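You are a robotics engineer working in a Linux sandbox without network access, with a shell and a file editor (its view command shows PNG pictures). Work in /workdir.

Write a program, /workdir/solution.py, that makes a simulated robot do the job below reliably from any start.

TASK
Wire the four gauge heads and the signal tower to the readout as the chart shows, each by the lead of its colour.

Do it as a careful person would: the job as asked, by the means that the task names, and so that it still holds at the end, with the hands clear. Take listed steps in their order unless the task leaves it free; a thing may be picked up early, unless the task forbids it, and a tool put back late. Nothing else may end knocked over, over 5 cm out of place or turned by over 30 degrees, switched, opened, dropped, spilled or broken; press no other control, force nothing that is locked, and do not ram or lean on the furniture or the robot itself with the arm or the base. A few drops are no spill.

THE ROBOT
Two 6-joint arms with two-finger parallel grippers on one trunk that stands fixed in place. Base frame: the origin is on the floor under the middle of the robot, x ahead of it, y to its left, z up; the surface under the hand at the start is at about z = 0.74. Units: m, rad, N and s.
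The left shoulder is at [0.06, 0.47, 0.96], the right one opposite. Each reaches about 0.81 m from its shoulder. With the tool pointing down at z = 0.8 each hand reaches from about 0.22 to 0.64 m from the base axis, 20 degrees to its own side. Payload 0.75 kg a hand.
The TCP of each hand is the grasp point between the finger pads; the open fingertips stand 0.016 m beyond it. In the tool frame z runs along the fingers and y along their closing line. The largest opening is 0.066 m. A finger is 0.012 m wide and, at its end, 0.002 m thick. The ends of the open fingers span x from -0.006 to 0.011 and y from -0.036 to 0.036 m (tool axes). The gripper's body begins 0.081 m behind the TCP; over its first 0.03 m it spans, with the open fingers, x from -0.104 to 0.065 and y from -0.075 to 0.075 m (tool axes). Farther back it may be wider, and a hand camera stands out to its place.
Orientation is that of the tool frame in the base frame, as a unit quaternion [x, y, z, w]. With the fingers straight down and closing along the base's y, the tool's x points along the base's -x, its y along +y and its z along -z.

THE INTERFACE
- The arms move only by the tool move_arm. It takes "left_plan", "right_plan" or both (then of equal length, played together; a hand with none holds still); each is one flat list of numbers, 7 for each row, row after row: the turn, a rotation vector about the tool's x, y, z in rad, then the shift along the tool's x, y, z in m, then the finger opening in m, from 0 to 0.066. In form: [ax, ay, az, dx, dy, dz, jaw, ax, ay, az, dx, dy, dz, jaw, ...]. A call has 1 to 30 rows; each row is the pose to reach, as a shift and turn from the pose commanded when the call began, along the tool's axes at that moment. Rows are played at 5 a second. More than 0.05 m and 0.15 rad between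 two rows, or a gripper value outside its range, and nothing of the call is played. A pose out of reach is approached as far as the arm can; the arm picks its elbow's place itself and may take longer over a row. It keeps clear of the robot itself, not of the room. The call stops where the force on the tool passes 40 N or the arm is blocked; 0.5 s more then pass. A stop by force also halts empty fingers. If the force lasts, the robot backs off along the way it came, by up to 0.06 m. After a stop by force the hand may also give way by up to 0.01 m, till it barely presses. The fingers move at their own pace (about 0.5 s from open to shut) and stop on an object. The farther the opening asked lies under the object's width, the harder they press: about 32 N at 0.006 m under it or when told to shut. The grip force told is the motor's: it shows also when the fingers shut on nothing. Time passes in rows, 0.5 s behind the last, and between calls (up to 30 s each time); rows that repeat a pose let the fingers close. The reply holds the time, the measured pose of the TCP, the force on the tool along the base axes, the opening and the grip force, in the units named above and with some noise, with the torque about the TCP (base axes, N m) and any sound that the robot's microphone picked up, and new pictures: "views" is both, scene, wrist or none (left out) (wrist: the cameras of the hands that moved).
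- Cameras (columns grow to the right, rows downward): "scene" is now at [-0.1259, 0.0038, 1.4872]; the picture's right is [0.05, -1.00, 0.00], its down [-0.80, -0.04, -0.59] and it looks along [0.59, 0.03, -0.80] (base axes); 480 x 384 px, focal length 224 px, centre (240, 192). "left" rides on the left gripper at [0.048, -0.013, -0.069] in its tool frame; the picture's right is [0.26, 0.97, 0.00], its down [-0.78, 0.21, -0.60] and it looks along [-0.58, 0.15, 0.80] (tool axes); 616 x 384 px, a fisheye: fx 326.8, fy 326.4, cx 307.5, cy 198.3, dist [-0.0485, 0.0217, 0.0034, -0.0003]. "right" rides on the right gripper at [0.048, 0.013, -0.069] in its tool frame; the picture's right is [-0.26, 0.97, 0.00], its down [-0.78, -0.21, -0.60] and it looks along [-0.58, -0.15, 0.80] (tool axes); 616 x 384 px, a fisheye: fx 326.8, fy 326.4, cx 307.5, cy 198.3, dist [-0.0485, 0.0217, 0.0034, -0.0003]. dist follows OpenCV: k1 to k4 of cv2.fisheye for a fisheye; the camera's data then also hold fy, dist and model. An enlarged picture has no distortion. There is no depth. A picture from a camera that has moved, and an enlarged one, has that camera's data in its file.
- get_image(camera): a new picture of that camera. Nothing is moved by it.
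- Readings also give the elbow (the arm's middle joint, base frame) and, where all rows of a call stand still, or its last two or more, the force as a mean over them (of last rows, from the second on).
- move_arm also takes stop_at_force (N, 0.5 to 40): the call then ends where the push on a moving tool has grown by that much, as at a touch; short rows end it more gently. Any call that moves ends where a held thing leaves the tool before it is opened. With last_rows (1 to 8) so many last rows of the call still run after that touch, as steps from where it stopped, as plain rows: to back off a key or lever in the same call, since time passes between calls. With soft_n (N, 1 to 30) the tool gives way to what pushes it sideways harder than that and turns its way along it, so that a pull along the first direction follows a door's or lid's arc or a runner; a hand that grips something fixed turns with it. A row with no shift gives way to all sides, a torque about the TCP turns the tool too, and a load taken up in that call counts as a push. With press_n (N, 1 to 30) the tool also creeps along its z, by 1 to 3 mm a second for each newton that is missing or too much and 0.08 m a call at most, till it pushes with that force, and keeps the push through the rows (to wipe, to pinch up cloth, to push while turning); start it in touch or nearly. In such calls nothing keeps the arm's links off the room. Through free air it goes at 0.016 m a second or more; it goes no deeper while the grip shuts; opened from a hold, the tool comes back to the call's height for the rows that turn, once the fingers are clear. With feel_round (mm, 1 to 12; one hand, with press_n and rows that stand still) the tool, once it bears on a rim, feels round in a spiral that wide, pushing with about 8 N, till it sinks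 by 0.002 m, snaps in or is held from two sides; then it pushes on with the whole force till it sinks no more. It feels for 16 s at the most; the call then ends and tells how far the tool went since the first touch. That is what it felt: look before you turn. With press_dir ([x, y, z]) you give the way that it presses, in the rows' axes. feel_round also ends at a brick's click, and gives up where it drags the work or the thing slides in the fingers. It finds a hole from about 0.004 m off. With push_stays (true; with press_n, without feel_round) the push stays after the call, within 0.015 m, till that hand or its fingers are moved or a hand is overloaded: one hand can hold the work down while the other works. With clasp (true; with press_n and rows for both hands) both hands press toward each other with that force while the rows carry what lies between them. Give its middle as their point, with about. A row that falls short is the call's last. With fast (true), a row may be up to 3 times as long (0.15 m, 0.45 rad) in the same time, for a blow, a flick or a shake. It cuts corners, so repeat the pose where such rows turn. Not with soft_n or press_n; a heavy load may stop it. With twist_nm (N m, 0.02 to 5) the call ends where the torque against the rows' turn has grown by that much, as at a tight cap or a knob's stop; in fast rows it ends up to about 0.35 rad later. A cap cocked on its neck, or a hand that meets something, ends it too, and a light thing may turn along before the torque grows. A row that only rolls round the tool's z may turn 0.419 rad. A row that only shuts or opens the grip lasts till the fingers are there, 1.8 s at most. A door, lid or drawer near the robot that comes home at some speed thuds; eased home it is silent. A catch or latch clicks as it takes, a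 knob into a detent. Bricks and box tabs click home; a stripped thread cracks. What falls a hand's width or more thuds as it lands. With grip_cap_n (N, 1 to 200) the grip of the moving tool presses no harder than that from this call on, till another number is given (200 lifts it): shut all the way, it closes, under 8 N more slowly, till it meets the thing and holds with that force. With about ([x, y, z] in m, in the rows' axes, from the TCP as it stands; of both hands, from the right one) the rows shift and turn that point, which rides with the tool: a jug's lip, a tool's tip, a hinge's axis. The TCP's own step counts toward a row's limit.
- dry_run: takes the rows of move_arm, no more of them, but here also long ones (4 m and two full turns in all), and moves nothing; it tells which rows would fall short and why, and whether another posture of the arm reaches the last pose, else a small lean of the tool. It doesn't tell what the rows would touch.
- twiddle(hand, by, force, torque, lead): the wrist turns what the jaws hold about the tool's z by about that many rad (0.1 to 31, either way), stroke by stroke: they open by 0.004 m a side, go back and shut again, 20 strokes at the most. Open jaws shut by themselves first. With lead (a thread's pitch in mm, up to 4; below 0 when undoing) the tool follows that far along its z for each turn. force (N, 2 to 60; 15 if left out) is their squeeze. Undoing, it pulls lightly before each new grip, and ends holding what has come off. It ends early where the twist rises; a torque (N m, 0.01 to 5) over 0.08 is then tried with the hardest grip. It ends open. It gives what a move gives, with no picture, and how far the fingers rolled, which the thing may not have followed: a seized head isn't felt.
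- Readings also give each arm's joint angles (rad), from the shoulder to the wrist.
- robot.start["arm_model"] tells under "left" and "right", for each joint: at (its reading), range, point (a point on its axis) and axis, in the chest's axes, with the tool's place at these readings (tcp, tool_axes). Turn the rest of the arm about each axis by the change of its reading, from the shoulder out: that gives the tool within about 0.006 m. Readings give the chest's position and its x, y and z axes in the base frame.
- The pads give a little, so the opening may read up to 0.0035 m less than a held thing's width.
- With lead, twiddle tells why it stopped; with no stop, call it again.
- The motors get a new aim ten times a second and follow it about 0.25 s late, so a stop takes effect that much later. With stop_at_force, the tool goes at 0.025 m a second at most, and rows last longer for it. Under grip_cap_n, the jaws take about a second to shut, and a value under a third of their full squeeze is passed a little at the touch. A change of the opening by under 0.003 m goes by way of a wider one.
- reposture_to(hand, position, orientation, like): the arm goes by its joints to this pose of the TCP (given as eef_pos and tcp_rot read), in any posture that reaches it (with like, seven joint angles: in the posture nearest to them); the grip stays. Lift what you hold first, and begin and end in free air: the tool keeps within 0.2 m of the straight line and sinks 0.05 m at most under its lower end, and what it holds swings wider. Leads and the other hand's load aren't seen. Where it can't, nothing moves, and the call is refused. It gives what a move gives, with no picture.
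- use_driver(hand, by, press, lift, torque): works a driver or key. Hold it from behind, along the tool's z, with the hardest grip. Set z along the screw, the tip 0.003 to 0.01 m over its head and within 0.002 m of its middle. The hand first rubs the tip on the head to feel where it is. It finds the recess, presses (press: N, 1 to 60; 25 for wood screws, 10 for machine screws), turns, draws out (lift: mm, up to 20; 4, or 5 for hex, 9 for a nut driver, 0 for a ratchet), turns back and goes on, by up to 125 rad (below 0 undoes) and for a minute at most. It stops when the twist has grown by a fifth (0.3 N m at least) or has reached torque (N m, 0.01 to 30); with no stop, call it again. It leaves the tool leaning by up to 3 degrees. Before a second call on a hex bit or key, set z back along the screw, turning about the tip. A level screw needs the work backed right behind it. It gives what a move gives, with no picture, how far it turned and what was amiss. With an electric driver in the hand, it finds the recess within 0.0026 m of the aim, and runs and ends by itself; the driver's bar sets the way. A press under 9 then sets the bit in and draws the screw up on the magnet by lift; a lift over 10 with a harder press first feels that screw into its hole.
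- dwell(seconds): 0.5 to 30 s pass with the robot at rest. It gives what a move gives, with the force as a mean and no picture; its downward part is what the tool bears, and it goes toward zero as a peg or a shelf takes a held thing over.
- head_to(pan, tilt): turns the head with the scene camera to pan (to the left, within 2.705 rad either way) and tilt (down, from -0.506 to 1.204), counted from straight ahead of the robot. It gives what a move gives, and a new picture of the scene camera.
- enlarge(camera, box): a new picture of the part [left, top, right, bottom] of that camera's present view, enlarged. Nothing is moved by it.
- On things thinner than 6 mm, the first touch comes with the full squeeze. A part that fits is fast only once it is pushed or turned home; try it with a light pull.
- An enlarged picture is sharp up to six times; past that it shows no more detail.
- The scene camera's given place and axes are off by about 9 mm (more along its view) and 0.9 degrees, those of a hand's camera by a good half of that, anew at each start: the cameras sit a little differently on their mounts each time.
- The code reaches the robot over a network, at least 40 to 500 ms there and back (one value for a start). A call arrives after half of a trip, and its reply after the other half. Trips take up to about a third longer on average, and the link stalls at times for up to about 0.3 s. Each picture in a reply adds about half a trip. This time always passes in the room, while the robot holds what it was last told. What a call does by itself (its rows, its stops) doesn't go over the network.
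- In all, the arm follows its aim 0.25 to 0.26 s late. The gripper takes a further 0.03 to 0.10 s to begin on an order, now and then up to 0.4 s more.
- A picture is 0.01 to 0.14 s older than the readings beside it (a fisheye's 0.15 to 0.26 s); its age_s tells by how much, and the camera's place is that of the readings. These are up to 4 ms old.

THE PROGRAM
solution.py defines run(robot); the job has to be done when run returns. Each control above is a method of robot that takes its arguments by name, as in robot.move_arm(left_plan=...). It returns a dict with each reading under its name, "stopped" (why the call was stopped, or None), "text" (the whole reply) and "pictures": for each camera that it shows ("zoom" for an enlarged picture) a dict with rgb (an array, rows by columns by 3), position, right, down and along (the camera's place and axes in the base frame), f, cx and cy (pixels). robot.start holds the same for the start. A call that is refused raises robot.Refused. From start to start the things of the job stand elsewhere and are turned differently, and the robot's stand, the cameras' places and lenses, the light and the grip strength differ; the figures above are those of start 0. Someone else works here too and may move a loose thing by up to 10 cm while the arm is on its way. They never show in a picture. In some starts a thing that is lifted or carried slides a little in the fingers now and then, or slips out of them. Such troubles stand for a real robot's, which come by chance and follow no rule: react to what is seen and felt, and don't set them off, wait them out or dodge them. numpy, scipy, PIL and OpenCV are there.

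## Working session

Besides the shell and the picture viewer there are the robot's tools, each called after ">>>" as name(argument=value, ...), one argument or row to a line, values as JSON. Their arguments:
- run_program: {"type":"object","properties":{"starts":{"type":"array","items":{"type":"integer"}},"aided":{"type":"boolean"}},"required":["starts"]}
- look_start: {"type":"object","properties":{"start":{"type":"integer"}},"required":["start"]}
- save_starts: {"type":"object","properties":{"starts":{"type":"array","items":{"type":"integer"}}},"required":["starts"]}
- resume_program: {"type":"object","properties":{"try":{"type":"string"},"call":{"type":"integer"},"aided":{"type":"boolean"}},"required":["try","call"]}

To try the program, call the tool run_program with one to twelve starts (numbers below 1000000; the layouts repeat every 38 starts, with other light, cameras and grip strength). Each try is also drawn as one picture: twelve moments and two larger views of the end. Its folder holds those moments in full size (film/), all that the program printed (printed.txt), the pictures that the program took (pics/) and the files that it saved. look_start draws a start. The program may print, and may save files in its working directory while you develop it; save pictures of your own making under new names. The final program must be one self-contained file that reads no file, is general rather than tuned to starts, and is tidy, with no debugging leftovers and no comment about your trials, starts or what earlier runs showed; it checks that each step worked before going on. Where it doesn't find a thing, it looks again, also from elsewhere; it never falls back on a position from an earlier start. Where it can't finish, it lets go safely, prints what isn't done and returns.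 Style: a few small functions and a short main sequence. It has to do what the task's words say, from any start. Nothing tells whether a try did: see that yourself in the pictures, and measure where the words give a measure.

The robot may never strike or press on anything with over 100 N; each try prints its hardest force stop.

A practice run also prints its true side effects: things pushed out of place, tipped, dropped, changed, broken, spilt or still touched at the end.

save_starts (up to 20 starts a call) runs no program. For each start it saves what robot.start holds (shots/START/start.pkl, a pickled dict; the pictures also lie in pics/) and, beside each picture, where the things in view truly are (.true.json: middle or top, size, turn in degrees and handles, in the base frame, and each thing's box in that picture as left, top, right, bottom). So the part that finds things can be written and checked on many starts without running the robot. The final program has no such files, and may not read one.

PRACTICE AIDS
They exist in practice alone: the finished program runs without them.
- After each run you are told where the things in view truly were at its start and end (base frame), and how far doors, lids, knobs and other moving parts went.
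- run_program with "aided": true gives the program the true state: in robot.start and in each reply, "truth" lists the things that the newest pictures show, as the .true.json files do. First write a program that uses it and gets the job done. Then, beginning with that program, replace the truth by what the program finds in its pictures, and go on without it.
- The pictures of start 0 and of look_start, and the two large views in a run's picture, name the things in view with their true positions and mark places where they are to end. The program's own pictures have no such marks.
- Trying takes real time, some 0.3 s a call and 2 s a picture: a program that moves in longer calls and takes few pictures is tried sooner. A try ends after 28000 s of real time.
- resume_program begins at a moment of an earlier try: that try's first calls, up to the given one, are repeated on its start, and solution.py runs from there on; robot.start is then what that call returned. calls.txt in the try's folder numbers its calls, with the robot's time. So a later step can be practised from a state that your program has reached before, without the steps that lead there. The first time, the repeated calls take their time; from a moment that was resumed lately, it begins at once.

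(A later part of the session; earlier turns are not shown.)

```bash
cd /workdir && cat src/c_arm.py src/d_calibration.py src/e_bench.py
```

```text
# ---------------------------------------------------------------- an arm

FINGERTIP = frame((0, np.pi, 0), (0.0075, 0, 0.0165))      # the hand's frame in the tool's
STICTION = np.array([3.5, 12, 7, 4, 4, 2]) * 1e-3           # rad that a joint trails its aim
STIFFNESS = np.array([66, 200, 235, 52, 110, 9])            # N m a rad
REACH = 0.6                                                 # from the shoulder to the wrist
WIDE, AJAR, SHUT = 0.066, 0.029, 0.0


@cache
def hand_points(opening):
    """Points on the fingers, the gripper's body, its cameras and the wrist."""
    parts = [lattice((-0.012, 0.025), np.linspace(-0.075, 0.075, 11), (0.09, 0.118)),
             lattice((0.045, 0.065, 0.085, 0.105), (-0.025, 0, 0.025), (0.115, 0.155)),
             lattice((-0.058, -0.041), (-0.027, 0, 0.027), (0.08, 0.105)),
             lattice((-0.035, 0.035), (-0.035, 0.035), (0.16, 0.2, 0.25))]
    for height in (0, 0.008, 0.016, 0.025, 0.035, 0.045, 0.055, 0.065, 0.078):
        grown = min(height, 0.065)
        side = opening / 2 + 0.002 + 0.28 * grown
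        parts.append(lattice(np.linspace(-0.31 * grown, 0.009 + 0.41 * grown, 4), (-side, side), (height,)))
    return np.vstack(parts)


class Arm:
    """An arm with soft joints whose readings are off by errors that calibration finds."""

    def __init__(self, robot, side):
        model, chest = robot.start["arm_model"][side], np.array(robot.start["chest position"])
        axes, points, self.rest, self.limits = (np.delete(model[key], 2, 0)
                                                for key in ("axis", "point", "at", "range"))
        self.axes, self.points = unit(axes), points + chest
        self.tool_at_rest = frame(turn_of(np.transpose(model["tool_axes"])), model["tcp"] + chest)
        self.robot, self.side, self.sign = robot, side, 1 if side == "left" else -1
        self.popped = False                                  # a plug was heard coming out
        self.take(robot.start)
        self.aim, self.aim_known, self.jaw = self.tool, True, WIDE
        self.mount = inverse(self.tool @ FINGERTIP) @ given_pose(robot.start["pictures"][side])
        self.fingers = None                                  # where the open fingers show in its camera
        self.errors = np.zeros(12)                           # joint offsets, base shift, camera turn
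        self.lags = np.array([-STICTION, STICTION])          # when turning back, and forth

    def chain(self, angles):
        """The tool's pose at these angles, and its Jacobian."""
        link, axes, points = np.eye(4), [], []
        for axis, point, angle in zip(self.axes, self.points, angles - self.rest):
            axes.append(link[:3, :3] @ axis)
            points.append(apply(link, point))
            joint = frame(axis * angle)
            joint[:3, 3] = point - joint[:3, :3] @ point
            link = link @ joint
        tool = link @ self.tool_at_rest
        return tool, np.hstack([axes, np.cross(axes, tool[:3, 3] - points)]).T

    def unchain(self, goal, angles):
        for _ in range(25):
            tool, jacobian = self.chain(angles)
            miss = np.r_[turn_of(goal[:3, :3] @ tool[:3, :3].T), goal[:3, 3] - tool[:3, 3]]
            if np.abs(miss).max() < 1e-5:
                break
            step = np.linalg.solve(jacobian.T @ jacobian + 1e-5 * np.eye(6), jacobian.T @ miss)
            angles = angles + step * min(1, 0.5 / np.abs(step).max())
        return angles

    def hand_at(self, angles):
        return frame(place=self.errors[6:9]) @ self.chain(angles + self.errors[:6])[0] @ FINGERTIP

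    def camera_at(self, angles):
        return self.hand_at(angles) @ frame(self.errors[9:]) @ self.mount

    def angles_for(self, hand, near):
        tool = frame(place=-self.errors[6:9]) @ hand @ inverse(FINGERTIP)
        return self.unchain(tool, near + self.errors[:6]) - self.errors[:6]

    def strain(self, angles, push):
        """How far each joint gives when the fingertips push with that force."""
        tool, jacobian = self.chain(angles + self.errors[:6])
        return jacobian.T @ np.r_[np.cross(tool[:3, :3] @ FINGERTIP[:3, 3], push), push] / STIFFNESS

    def wrist(self, hand):
        """The way from the shoulder to the wrist."""
        return apply(hand, (0.0075, 0, 0.216)) - self.points[1]

    def torque(self, point, push):
        """What a push asks of the first joint, which is soft and soon counts as blocked."""
        return abs(np.cross(point - self.points[0], push)[2])

    def posture(self, hand):
        """Joint angles well within the arm's range that put the hand there, or None."""
        wrist = self.wrist(hand)
        if not 0.12 < np.linalg.norm(wrist) < REACH + 0.01:
            return None
        heading = np.arctan2(wrist[1], wrist[0]) * self.axes[0, 2]
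        angles = np.array([heading, 0.4, 1.2, 0, 1.3, 0])
        tool, jacobian = self.chain(angles)
        angles[5] = turn_of(hand @ inverse(tool @ FINGERTIP)) @ jacobian[:3, 5]
        angles = (self.angles_for(hand, angles) + np.pi) % (2 * np.pi) - np.pi
        within = np.all((angles > self.limits[:, 0] + 0.05) & (angles < self.limits[:, 1] - 0.05))
        easy = angles[2] > 0.25 and abs(angles[3]) < 2 and angles[4] > 0.2 and abs(angles[5]) < 2.9
        return angles if within and easy and distance(self.hand_at(angles), hand) < 0.001 else None

    @property
    def hand(self):
        return self.hand_at(self.angles)

    def take(self, reply):
        self.tool = frame(Rotation.from_quat(reply[self.side + "_tcp_rot"]).as_rotvec(),
                          reply[self.side + "_eef_pos"])
        self.angles = self.unchain(self.tool, np.delete(reply[self.side + "_joint angles"], 2))
        self.opening, self.force = reply[self.side + "_opening"], np.array(reply[self.side + "_force"])
        self.clicked = bool(re.search("heard:.*(snap|click)", reply.get("text", "")))
        self.popped |= bool(re.search("heard:.*pop", reply.get("text", "")))

    def play(self, rows):
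        plan = [float(value) for row in rows for value in (*turn_of(row), *row[:3, 3], self.jaw)]
        reply = self.robot.move_arm(**{self.side + "_plan": plan})
        self.take(reply)
        self.aim = frame(turn_of(self.aim @ rows[-1]), apply(self.aim, rows[-1][:3, 3]))
        if reply["stopped"] or re.search("commanded pose is now|out of reach", reply["text"]):
            self.aim, self.aim_known = self.tool, False
            raise Setback(f"the {self.side} arm fell short ({reply['stopped'] or 'out of reach'})")

    def renew_aim(self):
        """In free air: commands the present pose outright, since rows count from the last command."""
        self.aim, self.aim_known = self.tool, True
        self.take(self.robot.reposture_to(
            hand=self.side, position=self.aim[:3, 3].tolist(), like=np.insert(self.angles, 2, 0).tolist(),
            orientation=Rotation.from_matrix(self.aim[:3, :3]).as_quat().tolist()))

    def send(self, postures):
        """Aims the joints at each posture in turn."""
        aims = [self.aim]
        for angles in np.clip(postures, self.limits[:, 0] + 0.05, self.limits[:, 1] - 0.02):
            aims += between(aims[-1], self.chain(angles)[0], 0.048)
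        aims = aims[1:] + aims[-1:]
        for first in range(0, len(aims), 30):
            self.play(inverse(self.aim) @ aims[first:first + 30])

    def follow(self, path, learn=0.0, push=(0, 0, 0)):
        """Moves the hand along poses; each joint is led by its lag, and by what a push asks of it."""
        postures = [self.angles]
        for hand in path:
            postures.append(self.angles_for(hand, postures[-1]))
        forth = np.clip((postures[-1] - postures[-2]) / 0.003 + 0.5, 0, 1)
        lead = self.lags[0] * (1 - forth) + self.lags[1] * forth + self.strain(postures[-1], push)
        self.send(np.array(postures[1:]) + lead)
        if self.aim_known and distance(self.hand, path[-1]) < 0.025:
            gain = learn * np.array([0.7, 1, 0.8, 0.5, 0.5, 0.5]) * np.where([forth < 0.25, forth > 0.75], 1, 0.4)
            self.lags = np.sort(np.clip(self.lags + gain * (postures[-1] - self.angles), -0.04, 0.04), 0)

    def go(self, hand, learn=0.0):
        self.follow(between(self.hand, hand, 0.02), learn)

    def grip(self, opening):
        self.jaw = opening
        self.play([np.eye(4)] * 3)

    def release(self):
        """Eases off and lets go."""
        if self.jaw == SHUT:
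            self.go(self.hand)
            self.grip(min(self.opening + 0.016, WIDE))

    def look(self):
        return View(self.robot.get_image(camera=self.side)["pictures"][self.side], self.camera_at(self.angles))

    def look_at(self, point, width):
        """An enlarged picture, that many metres wide, round a point."""
        view = View(self.robot.start["pictures"][self.side], self.camera_at(self.angles))
        half = min(view.focal[0] * width / 2 / np.linalg.norm(point - view.camera[:3, 3]), 150)
        middle = np.clip(view.project(point), half, np.array(view.rgb.shape[1::-1]) - half)
        reply = self.robot.enlarge(camera=self.side, box=np.r_[middle - half, middle + half].round().tolist())
        return View(reply["pictures"]["zoom"], view.camera)


# ---------------------------------------------------------------- calibration

ARM_DOUBT = np.r_[np.radians([1, 1, 1, 3, 3, 3]), [0.005] * 3, np.radians([0.5] * 3)]
HEAD_DOUBT = np.r_[np.radians([0.8] * 3), 0.007, 0.007, 0.018]
VIEWPOINTS = ((-0.18, 0.06, 0.19, -10, -10, 38), (-0.12, 0.0, 0.11, 0, -20, 30),
              (-0.13, 0.03, 0.12, 40, -10, 25), (-0.10, 0.05, 0.17, 65, 0, 12),
              (-0.12, 0.15, 0.08, 0, 10, 20), (-0.12, 0.24, 0.12, 10, -15, 15),
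              (-0.12, 0.12, 0.12, -45, 0, 30), (-0.10, 0.13, 0.17, -75, 0, 20),
              (-0.19, 0.05, 0.06, -30, 0, 18))


def centre_mount(arm, views):
    """Shifts the hand camera's place so that the open fingertips lie where it sees them."""
    grey = np.max([blur(view.rgb.mean(2), 0.7) for view in views], 0)
    labels, parts = blobs(grey < 0.6 * np.median(grey[:80]))
    fingers = np.isin(labels, [k for k, _, top, _, height, _ in parts if top + height == len(grey)])
    arm.fingers = morph(fingers, cv2.MORPH_DILATE, 7)
    rays = views[0].rays(np.argwhere(fingers)[:, ::-1]) @ arm.mount[:3, :3].T
    rays, eye = rays / -rays[:, 2:], arm.mount[:3, 3]
    x, y, _ = (eye + rays * eye[2]).T
    tips = [rays[np.argmin(np.where(side * y > 0, x + 0.5 * side * y, 1))] for side in (1, -1)]
    seen_from = -np.mean(tips, 0) * arm.opening / (tips[0][1] - tips[1][1])
    if np.linalg.norm(seen_from - eye) < 0.025:
        arm.mount[:3, 3] = seen_from


def match_rings(view, marks, sockets, doubt):
    """(ray in the camera, socket) for the marks that one small turn of the camera explains."""
    seen = view.rays([pixel for _, pixel, _ in marks])
    places = apply(inverse(view.camera), [socket.at[:3, 3] for socket in sockets])
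    expected, sizes = unit(places), 0.018 * view.focal[0] / np.linalg.norm(places, axis=1)
    pairs = np.array([(m, s) for m, (ring, _, size) in enumerate(marks) for s, socket in enumerate(sockets)
                      if ring is socket.ring and 0.7 < size / sizes[s] < 1.4
                      and np.linalg.norm(seen[m] - expected[s]) < 3 * doubt])
    best, most = [], 1.0
    for two in itertools.combinations(pairs, 2):
        m, s = np.transpose(two)
        if m[0] != m[1] and s[0] != s[1]:
            turn = Rotation.align_vectors(expected[s], seen[m])[0]
            miss = np.linalg.norm(turn.apply(seen[pairs[:, 0]]) - expected[pairs[:, 1]], axis=1) / 0.03
            score = np.maximum(1 - miss ** 2, 0).sum() - 0.2 * (turn.magnitude() / doubt) ** 2
            if score > most:
                best, most = pairs[miss < 1], score
    return [(seen[m], sockets[s]) for m, s in best]


def adjust(bench, sightings):
    """Fits the errors of the arms and of the scene camera to (arm, angles, matched rings)."""
    rays = apply(inverse(bench.camera), [socket.at[:3, 3] for socket in bench.sockets])
    doubts = np.r_[HEAD_DOUBT, ARM_DOUBT, ARM_DOUBT]

    def misses(scaled):
        bench.camera_error, bench.arms[0].errors, bench.arms[1].errors = np.split(scaled * doubts, (6, 18))
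        camera = bench.camera
        for socket, ray in zip(bench.sockets, rays @ camera[:3, :3].T):
            socket.at[:3, 3] = camera[:3, 3] + ray * (SOCKET_Z - camera[2, 3]) / ray[2]
        found = [(distance(a.at, b.at) - PORT_PITCH) / 0.0003 for a, b in zip(bench.ports, bench.ports[1:])]
        for arm, angles, matches in sightings:
            into_camera = inverse(arm.camera_at(angles))
            for ray, socket in matches:
                found.extend((unit(apply(into_camera, socket.at[:3, 3])) - ray) / 0.005)
        return np.r_[scaled, np.arcsinh(found)]

    start = np.r_[bench.camera_error, bench.arms[0].errors, bench.arms[1].errors] / doubts
    misses(start + least_squares(lambda step: misses(start + step), 0 * start, method="lm", ftol=1e-3).x)


def calibrate(bench):
    """Each hand looks at the sockets from several sides, which shows how its readings are off."""
    sightings = []
    adjust(bench, sightings)
    bench.align_ports(bench.ports)
    for arm, port in zip(bench.arms, (bench.ports[0], bench.ports[-1])):
        mirror = (1, arm.sign, 1, arm.sign, arm.sign, 1)
        hands = [port.at @ pose(*np.multiply(viewpoint, mirror)) for viewpoint in VIEWPOINTS]
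        shots = [(angles, view := arm.look(), ring_marks(view)) for angles in bench.tour(arm, hands)]
        centre_mount(arm, [view for _, view, _ in shots])
        known = 0
        for angles, view, marks in sorted(shots, key=lambda shot: -len(shot[2])):
            view.camera = arm.camera_at(angles)
            matches = match_rings(view, marks, bench.sockets, 0.03 if known else 0.09) if marks else []
            if len(matches) >= (2 if known else 5):
                known += 1
                sightings.append((arm, angles, matches))
                adjust(bench, sightings)
        if known < 3:
            raise Setback(f"the {arm.side} hand saw too few sockets")


# ---------------------------------------------------------------- the bench

PLATFORM = (np.eye(4), (-0.3, -0.8, 0.6), (0.18, 0.8, 0.835))           # on which the arms stand
BRINK = (np.eye(4), (0, -0.8, 0.7), (0.236, 0.8, TABLE_Z - 0.007))      # the gap before the bench


class Bench:
    """The arms, the sockets and what the scene camera last saw."""

    def __init__(self, robot):
        self.robot = robot
        self.arms = [Arm(robot, "left"), Arm(robot, "right")]
        self.overview = robot.head_to(pan=0, tilt=0.9)["pictures"]["scene"]
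        self.camera_error = np.zeros(6)
        self.ports, self.heads, self.plugs = [], [], []
        self.readout = self.view = self.top = None
        self.courses = {}            # where each lead lay before the first plug went in
        self.in_vain = []            # the moves that left their socket empty

    @property
    def camera(self):
        return given_pose(self.overview) @ frame(*np.split(self.camera_error, 2))

    @property
    def sockets(self):
        return self.ports + self.heads

    def empty(self, colour):
        return [socket for socket in self.sockets if socket.colour == colour and not socket.done]

    def loose(self, colour):
        return [plug for plug in self.plugs if plug.colour == colour]

    def failures(self, colour):
        return sum(move.plug.colour == colour for move in self.in_vain)

    def devices(self, moved=()):
        """Boxes round the devices; moved gives the poses of those heads that are to stand elsewhere."""
        places = {head: head.at for head in self.heads} | dict(moved)
        boxes = [(at, *box) for head, at in places.items() for box in head.shape]
        return boxes if self.readout is None else [(self.readout, *READOUT_SHAPE), *boxes]

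    def obstacles(self, moved=()):
        return [PLATFORM, BRINK, *self.devices(moved), *((s.at, *PLUG_SHAPE) for s in self.sockets if s.done)]

    def photograph(self, far_point):
        """A sharp picture of the bench up to a point, put together from enlargements."""
        self.overview = self.robot.get_image(camera="scene")["pictures"]["scene"]
        whole, tile = View(self.overview, self.camera), np.array([80, 64])
        corners = whole.project([(0.2, 0.5, TABLE_Z), (0.2, -0.5, TABLE_Z), far_point])
        counts = np.ceil(np.ptp(corners, axis=0) / tile).astype(int)
        first = np.array([corners[:2, 0].mean(), corners[:2, 1].mean()]) - counts * tile * (0.5, 1)
        first = np.clip(first.astype(int), 0, whole.rgb.shape[1::-1] - counts * tile)
        pictures, tiles = [], []
        for left, top in first + lattice(*map(range, counts))[:, :2].astype(int) * tile:
            box = np.r_[left, top, (left, top) + tile]
            pictures.append(self.robot.enlarge(camera="scene", box=box.tolist())["pictures"]["zoom"])
            rgb = pictures[-1]["rgb"].astype(np.float32)
            small = cv2.resize(rgb, tile, interpolation=cv2.INTER_AREA).sum(2) + 1
            gains = whole.rgb[box[1]:box[3], box[0]:box[2]].sum(2) / small
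            tiles.append(rgb * np.median(gains[small >= small.mean()]))
        rgb = np.hstack([np.vstack(column) for column in np.split(np.array(tiles), counts[0])])
        return View({**pictures[0], "rgb": rgb}, self.camera)

    def travel(self, arm, goal, lowest=0.9, load=np.zeros((0, 3))):
        """Takes the hand to a pose by the shortest way that keeps clear of things."""
        start, last = arm.hand, arm.posture(goal)
        if last is None:
            raise Setback(f"out of the {arm.side} arm's reach")
        points, boxes = np.vstack([hand_points(max(arm.opening, arm.jaw)), load]), self.obstacles()
        turns = [arm.hand_at(angles) for angles in np.linspace(arm.angles, last, 9)]
        turning = 8 * max(np.linalg.norm(turn_of(inverse(a) @ b)) for a, b in zip(turns, turns[1:]))
        step = 0.03 if len(load) else 0.044

        def way(height, back):
            up, over = (frame(place=(0, 0, max(0, height - end[2, 3]))) @ end for end in (start, goal))
            leave, arrive = up[:3, 3] - (back, 0, 0), over[:3, 3] - back * levelled(goal)[:3, 0]
            count = int(max(np.linalg.norm(arrive - leave) / step, turning / 0.125)) + 2
            across = [frame(turn_of(arm.hand_at(angles)), place) for angles, place
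                      in zip(np.linspace(arm.angles, last, count), np.linspace(leave, arrive, count))]
            stops = [start, up, *across, over, goal]
            return [hand for a, b in zip(stops, stops[1:]) if np.abs(a - b).max() > 1e-3
                    for hand in between(a, b, step)] or [goal]

        def cost(path):
            crowding = sum(max(0, 1 - clearance(apply(hand, points), boxes) / 0.015) ** 3 for hand in path)
            overreach = 30 * max(0, max(np.linalg.norm(arm.wrist(hand)) for hand in path) - REACH)
            return crowding + overreach + sum(distance(a, b) for a, b in zip([start] + path, path))

        arm.follow(min((way(lowest + rise, back) for rise in (0, 0.03, 0.06, 0.1, 0.14)
                        for back in (0, 0.04, 0.09)), key=cost), learn=0.8)
        if distance(arm.hand, goal) > (0.025 if arm.aim_known else 0.1):
            raise Setback(f"the {arm.side} hand did not arrive")

    def park(self, arm):
        self.travel(arm, pose(0.28, 0.5 * arm.sign, 1.03), 0.93)
        if not arm.aim_known:
            arm.renew_aim()

    def tour(self, arm, hands, until=bool):
        """Halts at each of those poses that the hand can safely take, then parks it."""
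        arm.jaw = WIDE
        for hand in hands:
            free = clearance(apply(hand, hand_points(WIDE)), self.obstacles()) > 0.025
            if not until() and free and arm.posture(hand) is not None:
                self.travel(arm, hand, 0.88)
                yield arm.angles
        self.park(arm)

    def align_ports(self, seen):
        """Places the readout and all its sockets by those that were seen."""
        sides = {port: PORT_PITCH * ((len(self.ports) - 1) / 2 - k) for k, port in enumerate(self.ports)}
        self.readout = levelled(facing(seen[0], seen[-1])) @ pose(y=-(sides[seen[0]] + sides[seen[-1]]) / 2)
        for port, side in sides.items():
            port.at = self.readout @ pose(y=side)

    def recognise(self, found):
        """Takes sockets that were seen empty for known ones, by label and place; returns the others."""
        def score(new, old):
            apart = distance(new.at, old.at)
            if new.ring is not old.ring or apart > 0.15:
                return 0
            return old.named_in(new.label) + 0.5 * (apart < (0.04 if old.lost else 0.02)) - apart

        scores = np.array([[score(new, old) for old in self.sockets] for new in found]).reshape(-1, len(self.sockets))
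        seen = {self.sockets[old]: found[new] for new, old in zip(*linear_sum_assignment(scores, maximize=True))
                if scores[new, old] > 0.66}
        for socket, sight in seen.items():
            socket.at, socket.done, socket.lost = sight.at, False, False
        if seen.keys() & self.ports:
            self.align_ports([port for port in self.ports if port in seen])
        return [sight for sight in found if sight not in seen.values()]

    def survey(self):
        """Looks where the sockets and the loose plugs are now, and which sockets are empty."""
        self.view = self.photograph((max(s.at[0, 3] for s in self.sockets) + 0.03, 0, SOCKET_Z + 0.04))
        for head in self.heads:
            if head.done:
                head.lost = not see_seated(self.view, head) and any(arm.popped for arm in self.arms)
        for arm in self.arms:
            arm.popped = False
        self.recognise(find_sockets(self.view))
        self.plugs = []
        self.top = self.note_plugs(self.view)
        if not any(socket.done for socket in self.sockets):
            self.courses |= {colour: course(self.loose(colour)) for colour in COLOURS if len(self.loose(colour)) == 2}

    def note_plugs(self, view, colours=COLOURS, least_score=1.6, least_fit=0):
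        top = TopView(view, [PLATFORM, BRINK, *self.devices()])
        for colour in filter(self.empty, colours):
            for guess in top.plugs(colour, least_score):
                known = [(s.at, 0.026) for s in self.sockets if s.done and s.colour == colour]
                known += [(plug.at, 0.014) for plug in self.loose(colour)]
                fresh = all(np.linalg.norm(middle_of(guess) - view.on_level(view.project(middle_of(at)), guess[2, 3]))
                            > reach for at, reach in known)
                if fresh and len(known) < 2 and clearance(middle_of(guess)[None], self.devices()) > 0.002:
                    at, found = fit_plug(view, colour, guess, (0, 0, 0.06, 0.0015, 0.0015, 0))
                    if found >= least_fit:
                        self.plugs.append(Plug(at, colour, top))
        return top


def assign_colours(bench, chart):
    for end, sockets in enumerate((bench.heads, bench.ports)):
        scores = [[word_match(chart[colour][end], socket.label) if colour in chart else 0.6
                   for colour in COLOURS] for socket in sockets]
        for k, colour in zip(*linear_sum_assignment(scores, maximize=True)):
            sockets[k].colour, sockets[k].word = COLOURS[colour], chart.get(COLOURS[colour], (None, None))[end]


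def search_heads(bench):
    """Looks with the hand cameras for the sockets of heads that the scene camera does not show."""
    def complete():
        return sum(not head.lost for head in bench.heads) >= len(COLOURS)

    lost = [head.at for head in bench.heads if head.lost]
    for arm in sorted(bench.arms, key=lambda arm: -arm.sign * (lost[0][1, 3] if lost else -1)):
        own = sorted((head for head in bench.heads if arm.sign * (head.at - bench.readout)[1, 3] > 0),
                     key=lambda head: -arm.sign * head.at[1, 3])
        places = lost + [head.at @ pose(x, y) for x, y in ((0.12, 0), (0, 0.11), (0, -0.11)) for head in own]
        hands = [place @ pose(yaw=yaw * arm.sign) @ pose(-0.11, 0, 0.155, tilt=22)
                 for place in places for yaw in (-45, -20, 40)]
        if not complete():
            for _ in bench.tour(arm, hands, until=complete):
                found = find_sockets(arm.look_at(apply(arm.hand, (0.045, 0, -0.185)), 0.24))
                fresh = [socket for socket in bench.recognise([s for s in found if s.ring is HEAD_RING])
                         if clearance(apply(socket.at, [HEAD_MIDDLE]), bench.devices()) > 0.02]
                bench.heads += fresh[:len(COLOURS) - len(bench.heads)]
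    for head in bench.heads:
        head.lost = False


def search_chart(bench, chart):
    """Reads further rows of the chart with the hand cameras."""
    for arm in bench.arms:
        hands = [bench.readout @ pose(-0.03, side * arm.sign, 0.27, -100 * side * arm.sign, 0, 55)
                 for side in (0.05, 0.15)]
        if len(chart) < len(COLOURS) - 1:
            for _ in bench.tour(arm, hands):
                view = arm.look_at(apply(bench.readout, (0.2, 0, 0.16)), 0.4)
                chart = read_chart(view, bench.readout) | chart
    return chart


def search_plugs(bench, colour):
    """Looks along the bench with the hand cameras; in the end a half-covered plug will do."""
    def complete():
        return len(bench.loose(colour)) >= len(bench.empty(colour))

    shown = (bench.top.maps[colour] * bench.top.inland)[:, :350].sum(1) + 1e-6
    near = TopView.CORNER[1] + np.average(np.arange(len(shown)), weights=shown) / 1000
    for arm in sorted(bench.arms, key=lambda arm: -arm.sign * near):
        hands = [pose(0.29, y * arm.sign, 0.9, -90 * arm.sign)
                 for y in sorted((0.08, 0.2, 0.32, 0.44, 0.56), key=lambda y: abs(y - 0.05 - arm.sign * near))]
        if not complete():
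            for _ in bench.tour(arm, hands, until=complete):
                view = arm.look()
                view.rgb[arm.fingers] = BLANK
                bench.note_plugs(view)
    if not bench.loose(colour):
        bench.note_plugs(bench.view, [colour], least_score=1.15, least_fit=0.4)


def read_station(bench):
    """Finds the sockets, and from the chart which colour of lead each is to get."""
    for arm in bench.arms:
        bench.park(arm)
    view = bench.photograph((0.85, 0, 1.05))
    sockets = find_sockets(view)
    bench.ports, bench.heads = find_ports(view, sockets), [s for s in sockets if s.ring is HEAD_RING]
    if len(bench.ports) != len(COLOURS) or not bench.heads:
        raise Setback("the readout's sockets are not all in view")
    calibrate(bench)
    bench.align_ports(bench.ports)
    view.camera = bench.camera
    chart = search_chart(bench, read_chart(view, bench.readout))
    if len(chart) < len(COLOURS) - 1:
        raise Setback("the chart could not be read")
    search_heads(bench)
    assign_colours(bench, chart)
    bench.heads = [head for head in bench.heads if head.colour]
    for head in bench.heads:
        head.origin = head.at.copy()
```

```bash
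cd /workdir && cat src/f_plan.py src/g_job.py
```

```text
# ---------------------------------------------------------------- choosing what to do next

STANDOFF, CABLE_STEP, CLICK_FORCE = 0.014, 0.007, 10
PLUG_POINTS = lattice((PIN, 0, -0.015, -0.03, -0.045), (-0.006, 0.006), (-0.007,))
FINGER_ROOM = lattice(np.linspace(-0.024, -0.006, 7), (-0.016, -0.012, 0.012, 0.016))
# The hand's poses in the plug's frame, each with what it costs: for plugging in, and for shifting.
GRIPS = [(abs(tilt - 23) / 20, pose(-back, 0, -0.0044, tilt=tilt))
         for tilt, back in ((23, 0.02), (15, 0.021), (29, 0.019), (36, 0.018))]
ANY_GRIPS = [(cost + (yaw > 0), pose(-BODY / 2, yaw=yaw) @ pose(BODY / 2) @ grip) for yaw in (0, 180)
             for cost, grip in GRIPS + [(1, pose(-0.018, 0, -0.0044))]]


@dataclass(eq=False)
class Hold:
    """How an arm holds a plug at one place; at is the plug's frame there, rolled with the hand."""
    cost: float
    arm: Arm
    grip: np.ndarray
    at: np.ndarray
    roll: float


@dataclass(eq=False)
class Move:
    """What is done with a plug next, on its way to a socket: connect, hand_over or tug."""
    cost: float
    action: Callable
    plug: Plug
    pick: Hold
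    place: Hold
    socket: Socket
    arrived: bool = False          # the plug got as far as the socket's mouth


def holds(arms, grips, at, approach, rolls, boxes, opening=AJAR):
    """For each grip and arm, the best lean round a frame's x axis with which the hand fits there."""
    steps = np.array([[at @ frame((np.radians(roll), 0, 0)) @ step for step in approach] for roll in rolls])
    boxes = [box for box in boxes if clearance(at[None, :3, 3], [box]) < 0.2]
    for cost, grip in grips:
        hands = steps @ grip
        points = hand_points(opening) @ hands[..., :3, :3].swapaxes(2, 3) + hands[..., None, :3, 3]
        rooms = np.broadcast_to(clearance(points.reshape(len(rolls), -1, 3), boxes), len(rolls))
        costs = cost + 3 * ramp(rooms, 0.012, 0) ** 2 + (np.array(rolls) / max(*rolls, 1)) ** 2
        for arm in arms:
            for k in np.argsort(costs):
                if rooms[k] > 0.001 and all(arm.posture(hand) is not None for hand in hands[k]):
                    yield Hold(costs[k], arm, grip, at @ pose(roll=rolls[k]), rolls[k])
                    break


def cheapest(options):
    return min(options, key=lambda option: option.cost, default=None)


def bench_holds(arms, grips, at, boxes):
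    return holds(arms, grips, at, (pose(), pose(z=0.045)), range(-24, 25, 8), boxes)


def socket_holds(arms, at, boxes):
    approach = (pose(-0.004), pose(-PIN - STANDOFF))
    if clearance(apply(at @ approach[1], PLUG_POINTS), boxes) > 0.001:
        for hold in holds(arms, GRIPS, at, approach, range(-48, 49, 8), boxes):
            hold.cost += 4 * ramp(hold.arm.torque(at[:3, 3], CLICK_FORCE * at[:3, 0]), 5.1, 6.1)
            yield hold


def tangle(plug):
    """How much other leads lie on a plug, or where the fingers come down beside it."""
    top = plug.top
    total = top.mean(top.clutter, plug.at, FINGER_ROOM)
    for colour in set(COLOURS) - {plug.colour}:
        rear = -0.025 if colour == "black" else -0.045
        total += 2 * top.mean(top.maps[colour], plug.at, lattice(np.linspace(rear, 0.012, 20), (-0.002, 0, 0.002)))
    return total


def curve_between(a, b, length):
    """A smooth curve of that length, seen from above, that leaves both frames backward."""
    t = np.linspace(0, 1, 30)
    weights = np.transpose([(1 - t) ** 3, 3 * t * (1 - t) ** 2, 3 * t ** 2 * (1 - t), t ** 3])
    curves = [weights @ np.vstack([apply(a, ends), apply(b, ends[::-1])])[:, :2]
              for bulge in np.arange(0.01, 0.36, 0.005) for ends in [lattice((0, -bulge), (0,))]]
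    return min(np.float32(curves), key=lambda curve: abs(cv2.arcLength(curve, False) - length))


def route(bench, colour):
    """Roughly the curve in which a lead lies once both its ends are in."""
    a, b = ([socket.at @ pose(-BODY - BOOT) for socket in bench.sockets if socket.colour == colour] * 2)[:2]
    return curve_between(a, b, CABLE)


def underfoot(socket, plugs, reach):
    """How many of these plugs lie where a lead that leaves the socket comes down."""
    return sum(ramp(distance(plug.at, socket.at @ pose(-0.04)), reach, reach / 2) for plug in plugs)


def hindrance(bench, colour):
    """How much a lead, once it is in, would lie on the other leads' plugs and before their sockets."""
    curve, others = route(bench, colour), [plug for plug in bench.plugs if plug.colour != colour]
    plugs = [cv2.pointPolygonTest(curve, middle_of(plug.at)[:2], True) for plug in others]
    sockets = [cv2.pointPolygonTest(curve, apply(socket.at, (-0.03, 0, 0))[:2], True)
               for socket in bench.sockets if socket.colour != colour and not socket.done]
    tautness = np.linalg.norm(curve[0] - curve[-1]) / CABLE
    return (tautness * (ramp(np.array(plugs), -0.08, -0.01).sum() + ramp(np.abs(sockets), 0.04, 0.02).sum())
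            + sum(underfoot(socket, others, 0.12) for socket in bench.empty(colour)))


def stopover(bench, move):
    """A free place on the bench where one hand can lay the plug for the one that plugs it in."""
    boxes, around = bench.obstacles(), lattice(np.linspace(-0.045, 0.025, 24), np.linspace(-0.025, 0.025, 17))
    anchors = [s.at @ pose(-0.05) for s in bench.sockets if s.done and s.colour == move.plug.colour]

    def cost(spot):
        turn = np.linalg.norm(turn_of(inverse(move.plug.at) @ spot))
        return (12 * (1 - bench.top.mean(bench.top.bare, spot, around)) + 0.4 * turn
                + 2 * distance(spot, move.plug.at) + 4 * abs(spot[1, 3] - move.socket.at[1, 3]))

    spots = [pose(x, y, TABLE_Z + PLUG_RADIUS, yaw) for x, y, yaw
             in lattice(np.arange(0.28, 0.5, 0.03), np.arange(-0.42, 0.43, 0.03), range(-90, 91, 30))]
    spots = [spot for spot in spots if 0.04 < distance(spot, move.plug.at) < 0.45
             and all(distance(spot, anchor) < 0.7 * CABLE for anchor in anchors)]
    for spot in sorted(spots, key=cost):
        if clearance(apply(spot, PLUG_POINTS), boxes) > 0.05:
            ways = [cheapest(holds([hold.arm], [(0, hold.grip)], spot, (pose(), pose(0.015, 0, 0.045)), (0, -8, 8), boxes))
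                    for hold in (move.pick, move.place)]
            if all(ways):
                return ways[0]
    return None


def cable_of(plug):
    """Frames along the cable that leaves a plug, x pointing back to the plug."""
    def shown(at):
        return plug.top.mean(plug.top.maps[plug.colour], at, lattice(np.linspace(-0.024, -0.002, 12), (-0.001, 0.001)))

    at = plug.at @ pose(-BODY - BOOT)
    while shown(at := max((at @ pose(yaw=yaw) for yaw in range(-30, 31, 5)), key=shown)) > 0.15:
        at = at @ pose(-CABLE_STEP)
        yield at


def course(plugs):
    """Points over a loose lead: as far as it shows from either plug, and bridged where it is hidden.

    A lead that looks too long from above is raised over something; then only its ends count.
    """
    steps = int(0.8 * CABLE / CABLE_STEP)
    short, long = sorted(([plug.at @ pose(-BODY - BOOT), *list(itertools.islice(cable_of(plug), steps))[:-2]]
                          for plug in plugs), key=len)
    short = short[:steps // 2]
    long = long[:steps - len(short)]
    hidden = CABLE - CABLE_STEP * (len(short) + len(long) - 2)
    points = [*curve_between(short[-1], long[-1], hidden), *(at[:2, 3] for at in short + long)]
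    if distance(short[-1], long[-1]) > hidden:
        points = [plug.at[:2, 3] for plug in plugs]
    return np.insert(points, 2, SOCKET_Z, 1)


def tugs(bench, plug):
    """Moves that draw a plug by its cable out of where it lies."""
    boxes, top = bench.obstacles(), plug.top
    for at in itertools.islice(cable_of(plug), 0, 16, 2):
        pick = cheapest(bench_holds(bench.arms, ANY_GRIPS, at @ pose(z=-0.005), boxes))
        for yaw, length in itertools.product((-50, -25, 0, 25, 50), (0.05, 0.07, 0.09) if pick else ()):
            shift = frame(place=-length * (at @ pose(yaw=yaw))[:3, 0])
            place = cheapest(holds([pick.arm], [(0, pick.grip)], shift @ at, [pose()], (0, -16, 16), boxes))
            if place:
                cramp = ramp(clearance(apply(shift @ plug.at, PLUG_POINTS), boxes), 0.06, 0.01)
                clutter = tangle(Plug(shift @ plug.at, plug.colour, top)) + top.mean(top.clutter, at, FINGER_ROOM)
                clutter += 0.5 * ramp(top.mean(top.maps[plug.colour], at, lattice((-0.02, -0.014), (0,))), 0.6, 0.2)
                cost = 3.5 + (pick.cost + place.cost) / 2 + 8 * clutter + 3 * cramp + abs(yaw) / 80
                yield Move(cost + 5 * distance(at, plug.at), tug, plug, pick, place, bench.empty(plug.colour)[0])


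def plug_moves(bench, plug, ways):
    """All moves for one plug; ways holds for each empty socket how a hand fits there."""
    picks = list(bench_holds(bench.arms, ANY_GRIPS, plug.at, bench.obstacles()))
    others = [other for other in bench.plugs if other is not plug]
    costs = {socket: 4 * distance(plug.at, socket.at) + 3 * underfoot(socket, others, 0.08)
             for socket in ways if ways[socket]}
    for socket, cost in costs.items():
        for pick, place in itertools.product(picks, ways[socket]):
            direct = pick.arm is place.arm and np.allclose(pick.grip, place.grip)
            yield Move(cost + 12 * tangle(plug) + pick.cost + place.cost + 2.5 * (not direct),
                       connect if direct else hand_over, plug, pick, place, socket)
    for move in tugs(bench, plug) if costs else ():
        move.cost += min(cost + cheapest(ways[socket]).cost for socket, cost in costs.items())
        yield move


def repetition(move, earlier):
    """How much a move is like an earlier one that left its socket empty."""
    if earlier.arrived and move.socket is earlier.socket:
        return 2 if move.action is tug else (
            0.5 + (move.place.arm is earlier.place.arm) + 0.5 * (move.place.grip is earlier.place.grip))
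    if earlier.arrived or move.plug.colour != earlier.plug.colour or move.action is not earlier.action:
        return 0
    return (0.5 * (move.socket is earlier.socket) + 0.5 * (move.pick.arm is earlier.pick.arm)
            + 0.5 * (move.pick.grip is earlier.pick.grip) + 1.5 * (distance(move.pick.at, earlier.pick.at) < 0.01)
            + 1.0 * (move.action is not connect))


def lead_order(bench):
    """The colours still to do: a lead that is begun comes first, then what hinders least."""
    def cost(colour):
        missing = max(len(bench.empty(colour)) - len(bench.loose(colour)), 0)
        away = any(straying(head, head.at) > 1.15 for head in bench.heads if head.colour == colour)
        return (30 * len(bench.empty(colour)) + 10 * away + 3 * hindrance(bench, colour)
                + 5 * sum(map(tangle, bench.loose(colour))) + missing)

    return sorted(filter(bench.empty, COLOURS), key=cost)


def choose_move(bench, colour):
    """The best next move for one lead, or None."""
    ways = {socket: list(socket_holds(bench.arms, socket.at, bench.obstacles())) for socket in bench.empty(colour)}
    moves = []
    for plug in bench.loose(colour):
        for move in plug_moves(bench, plug, ways):
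            move.cost += sum(repetition(move, earlier) for earlier in bench.in_vain)
            moves.append(move)
    stuck = set()
    for move in sorted(moves, key=lambda move: move.cost):
        if move.action is not hand_over:
            return move
        if (move.plug, move.pick.arm, move.place.arm) not in stuck:
            stuck.add((move.plug, move.pick.arm, move.place.arm))
            move.place = stopover(bench, move)
            if move.place:
                return move
    return None


# ---------------------------------------------------------------- handling a plug

CARRY_Z = SOCKET_Z + 0.025
PATIENCE = 6                       # moves in vain after which a lead waits for the others
# How a plug is slid out from under a lead on its front or its rear: forward, up, and its tilt.
OUT_BACKWARD = ((0, 0.02, 0), (-0.004, 0.004, 0), (-0.015, 0.004, -10), (-0.027, 0.004, -20), (-0.04, 0.006, -25))
OUT_FORWARD = ((0, 0.02, 0), (0.004, 0.004, 0), (0.015, 0.006, 5), (0.03, 0.008, 10), (0.045, 0.01, 10))
# Where the pin is aimed, one after the other: toward the arm's own side, and up.
NUDGES = np.array([(0.6, 0.6), (0.6, 0.6), (2, 0.5), (0.5, 2), (0.5, -1.2), (-1.2, 0.3)]) / 1000


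def see_held(arm, colour, held):
    """A close view of the held plug, and its pose in the hand."""
    if not 0.009 < arm.opening < 0.017:
        raise Setback(f"the fingers do not hold the {colour} plug")
    view = arm.look_at((arm.hand @ held)[:3, 3], 0.06)
    for doubt in (1, 2.5):
        spread = (0, 0.07 * doubt, 0.03, 0.003 * doubt, 0.001, 0.002 * doubt)
        at, found = fit_plug(view, colour, arm.hand @ held, spread)
        if found > 0.5 / doubt ** 0.4:
            return view, inverse(arm.hand) @ at
    raise Setback(f"the {colour} plug sits badly between the fingers")


def grasp(bench, move):
    """Closes the fingers on a plug on the bench; returns where it lies."""
    arm, colour, at = move.pick.arm, move.plug.colour, move.plug.at

    def above(height):
        return at @ pose(roll=move.pick.roll) @ pose(z=height) @ move.pick.grip

    arm.jaw = AJAR - 0.0002 * abs(move.pick.roll)
    bench.travel(arm, above(0.045))
    for height, doubt in ((0.03, 0.005), (0.018, 0.002)):
        arm.go(above(height), learn=0.7)
        view = arm.look_at(middle_of(at), 0.085)
        at, found = fit_plug(view, colour, at, (0, 0.03, 20 * doubt, doubt, doubt, 0.002))
        if found < 0.4 or arm.posture(above(0)) is None:
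            raise Setback(f"the {colour} plug does not lie as it seemed to")
    arm.go(above(0.009), learn=0.5)
    arm.go(above(0))
    arm.grip(SHUT)
    return at


def slide_out(bench, arm, at, hand, steps):
    """Slides a plug, which lay at that pose and was taken by that hand, along the bench; False without room."""
    path = [levelled(at) @ pose(x, 0, z, tilt=tilt) @ inverse(at) @ hand for x, z, tilt in steps]
    path.append(pose(z=0.03) @ path[-1])
    points = np.vstack([hand_points(arm.opening), apply(inverse(hand) @ at, PLUG_POINTS)])
    free = all(clearance(apply(step, points), bench.obstacles()) > 0.001 and arm.posture(step) is not None
               for step in path[2:])
    if free:
        arm.follow(path)
    return free


def pick_up(bench, move):
    """Lifts the plug, and no other lead with it unless all else has failed; returns its pose in the hand."""
    arm, colour, at = move.pick.arm, move.plug.colour, grasp(bench, move)
    hand, held = arm.hand, inverse(move.pick.grip)
    arm.go(at @ pose(roll=move.pick.roll) @ pose(z=0.04) @ move.pick.grip, learn=0.7)
    for first in (True, False):
        view, held = see_held(arm, colour, held)
        caught = caught_on(view, colour, arm.hand @ held)
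        if caught is None:
            return held
        if not (first and slide_out(bench, arm, at, hand, OUT_BACKWARD if caught > -0.018 else OUT_FORWARD)):
            break
    if bench.failures(colour) < PATIENCE:
        raise Setback(f"another lead is caught on the {colour} plug")
    return held


def lay_down(bench, hold):
    bench.travel(hold.arm, pose(z=0.002) @ hold.at @ hold.grip, CARRY_Z, apply(inverse(hold.grip), PLUG_POINTS))


def hand_before(move, held, gap, nudge=(0, 0)):
    """The hand's pose when the tip of the pin is that far in front of the socket."""
    side, up = nudge
    return move.socket.at @ pose(-PIN - gap, side * move.place.arm.sign, up, roll=move.place.roll) @ inverse(held)


def depth_in(move, held):
    return (inverse(move.socket.at) @ move.place.arm.hand @ held)[0, 3] + PIN


def see_socket(move, held, doubts, enough):
    """Looks at the held plug and the socket before it; returns the plug's pose in the hand, and if both show."""
    arm, socket = move.place.arm, move.socket
    view, held = see_held(arm, socket.colour, held)
    room = clearance(apply(hand_before(move, held, -PIN), hand_points(arm.opening)), [(socket.at, *socket.shape[0])])
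    if room < 0 or arm.posture(hand_before(move, held, 0)) is None:
        raise Setback(f"the {socket.colour} plug cannot be pushed in as it is held")
    fits = [fit_ring(view, socket.ring, socket.at, doubt * np.array([0, 0, 12, 1, 1, 0.7])) for doubt in doubts]
    at, score = max(((at, found - 25 * distance(at, socket.at)) for at, found in fits), key=lambda fit: fit[1])
    if score > enough:
        socket.at = at
    return held, score > enough


def line_up(move, held, nudge):
    """Brings the pin close before the socket, by sight of both; returns the plug's pose in the hand."""
    arm, socket = move.place.arm, move.socket
    for aside in (0, 0.007, 0.014):
        if aside:
            arm.go(hand_before(move, held, STANDOFF, (-aside, 0)))
        held, seen = see_socket(move, held, (0.0015, 0.004), 0.36)
        if seen:
            break
    else:
        socket.lost = True
        raise Setback(f"the socket for the {socket.colour} plug is not where it was")
    if aside:
        arm.go(hand_before(move, held, STANDOFF + 0.002, nudge))
    arm.go(hand_before(move, held, 0.011, nudge), learn=0.6)
    held, _ = see_socket(move, held, (0.0015,), 0.31)
    arm.go(hand_before(move, held, 0.007, nudge), learn=0.6)
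    if distance(arm.hand, hand_before(move, held, 0.007, nudge)) > 0.007:
        raise Setback(f"something holds the {socket.colour} plug back")
    return held


def off_line(move, hand):
    """How far the hand is beside the line along which it should push to that pose."""
    return np.linalg.norm(np.cross((move.place.arm.hand - hand)[:3, 3], move.socket.at[:3, 0]))


def enter(move, held, nudge):
    """Sets the pin in the hole with little force; False if it has missed."""
    arm = move.place.arm
    arm.go(hand_before(move, held, 0.003, nudge), learn=0.4)
    path = [hand_before(move, held, gap, nudge) for gap in (0.001, -0.001, -0.002, -0.003, -0.005, -0.008)]
    for force in (0, 1.5, 3, 4.5):
        arm.follow(path[-2:] if force else path, push=force * unit((path[-1] - arm.hand)[:3, 3]))
        if depth_in(move, held) > (0.003 if off_line(move, path[-1]) < 0.0025 else -0.001):
            break
    return depth_in(move, held) > 0.003


def push_home(move, held):
    """Pushes harder and harder till the click, bearing down a little so that the device stays."""
    arm, axis = move.place.arm, move.socket.at[:3, 0]
    path = [frame(place=(PIN - short - depth_in(move, held)) * axis) @ arm.hand for short in (0.004, 0)]
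    for force in (7, 9.5, 12, 14, 16, 18, 21):
        with suppress(Setback):
            arm.follow(path, push=force * (axis - (0, 0, 0.25)))
        if arm.clicked:
            return
        if not arm.aim_known or off_line(move, path[-1]) > 0.0035 or depth_in(move, held) > PIN + 0.006:
            break
    raise Setback(f"the {move.socket.colour} plug did not click")


def back_off(move, held):
    """Draws the pin out; a plug that does not come along is let go."""
    move.place.arm.go(hand_before(move, held, STANDOFF))
    if depth_in(move, held) > -0.006:
        move.place.arm.release()


def connect(bench, move):
    arm, socket, held = move.place.arm, move.socket, pick_up(bench, move)
    bench.travel(arm, hand_before(move, held, STANDOFF), CARRY_Z, apply(held, PLUG_POINTS))
    for nudge in NUDGES:
        try:
            held, move.arrived = line_up(move, held, nudge), True
            if enter(move, held, nudge):
                push_home(move, held)
                socket.at[:2, 3], socket.done = (arm.hand @ held)[:2, 3], True
                return
        finally:
            if not socket.done:
                back_off(move, held)
    raise Setback(f"the {socket.colour} plug did not find its socket")


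def hand_over(bench, move):
    pick_up(bench, move)
    lay_down(bench, move.place)


def tug(bench, move):
    arm, hand = move.pick.arm, move.pick.at @ move.pick.grip
    arm.jaw = AJAR - 0.005
    bench.travel(arm, pose(z=0.04) @ hand)
    for height in (0.025, 0.014):
        arm.go(pose(z=height) @ hand, learn=0.7)
    for height in np.arange(0.0065, -0.004, -0.0015):
        arm.follow([pose(z=height + 0.002) @ hand, pose(z=height) @ hand])
        if arm.force[2] > 5:
            break
    arm.grip(SHUT)
    arm.go(pose(z=0.012) @ hand)
    if arm.opening < 0.001:
        raise Setback(f"the fingers missed the {move.plug.colour} cable")
    arm.go(pose(z=0.005) @ move.place.at @ move.place.grip)


def withdraw(bench, arm):
    """Lets go and takes the hand out of the way."""
    for _ in range(3):
        with suppress(Setback):
            arm.release()
            arm.go(arm.hand @ pose(z=0.035))
            bench.park(arm)
            return


def carry_out(bench, move):
    arm, lags = move.pick.arm, move.pick.arm.lags
    try:
        move.action(bench, move)
    except Setback as setback:
        print(f"Looking again: {setback}.")
        arm.lags = lags
        if arm.jaw == SHUT and arm.opening > 0.005:
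            with suppress(Setback):
                lay_down(bench, move.pick)
    if not move.socket.done:
        bench.in_vain.append(move)
    withdraw(bench, arm)
```

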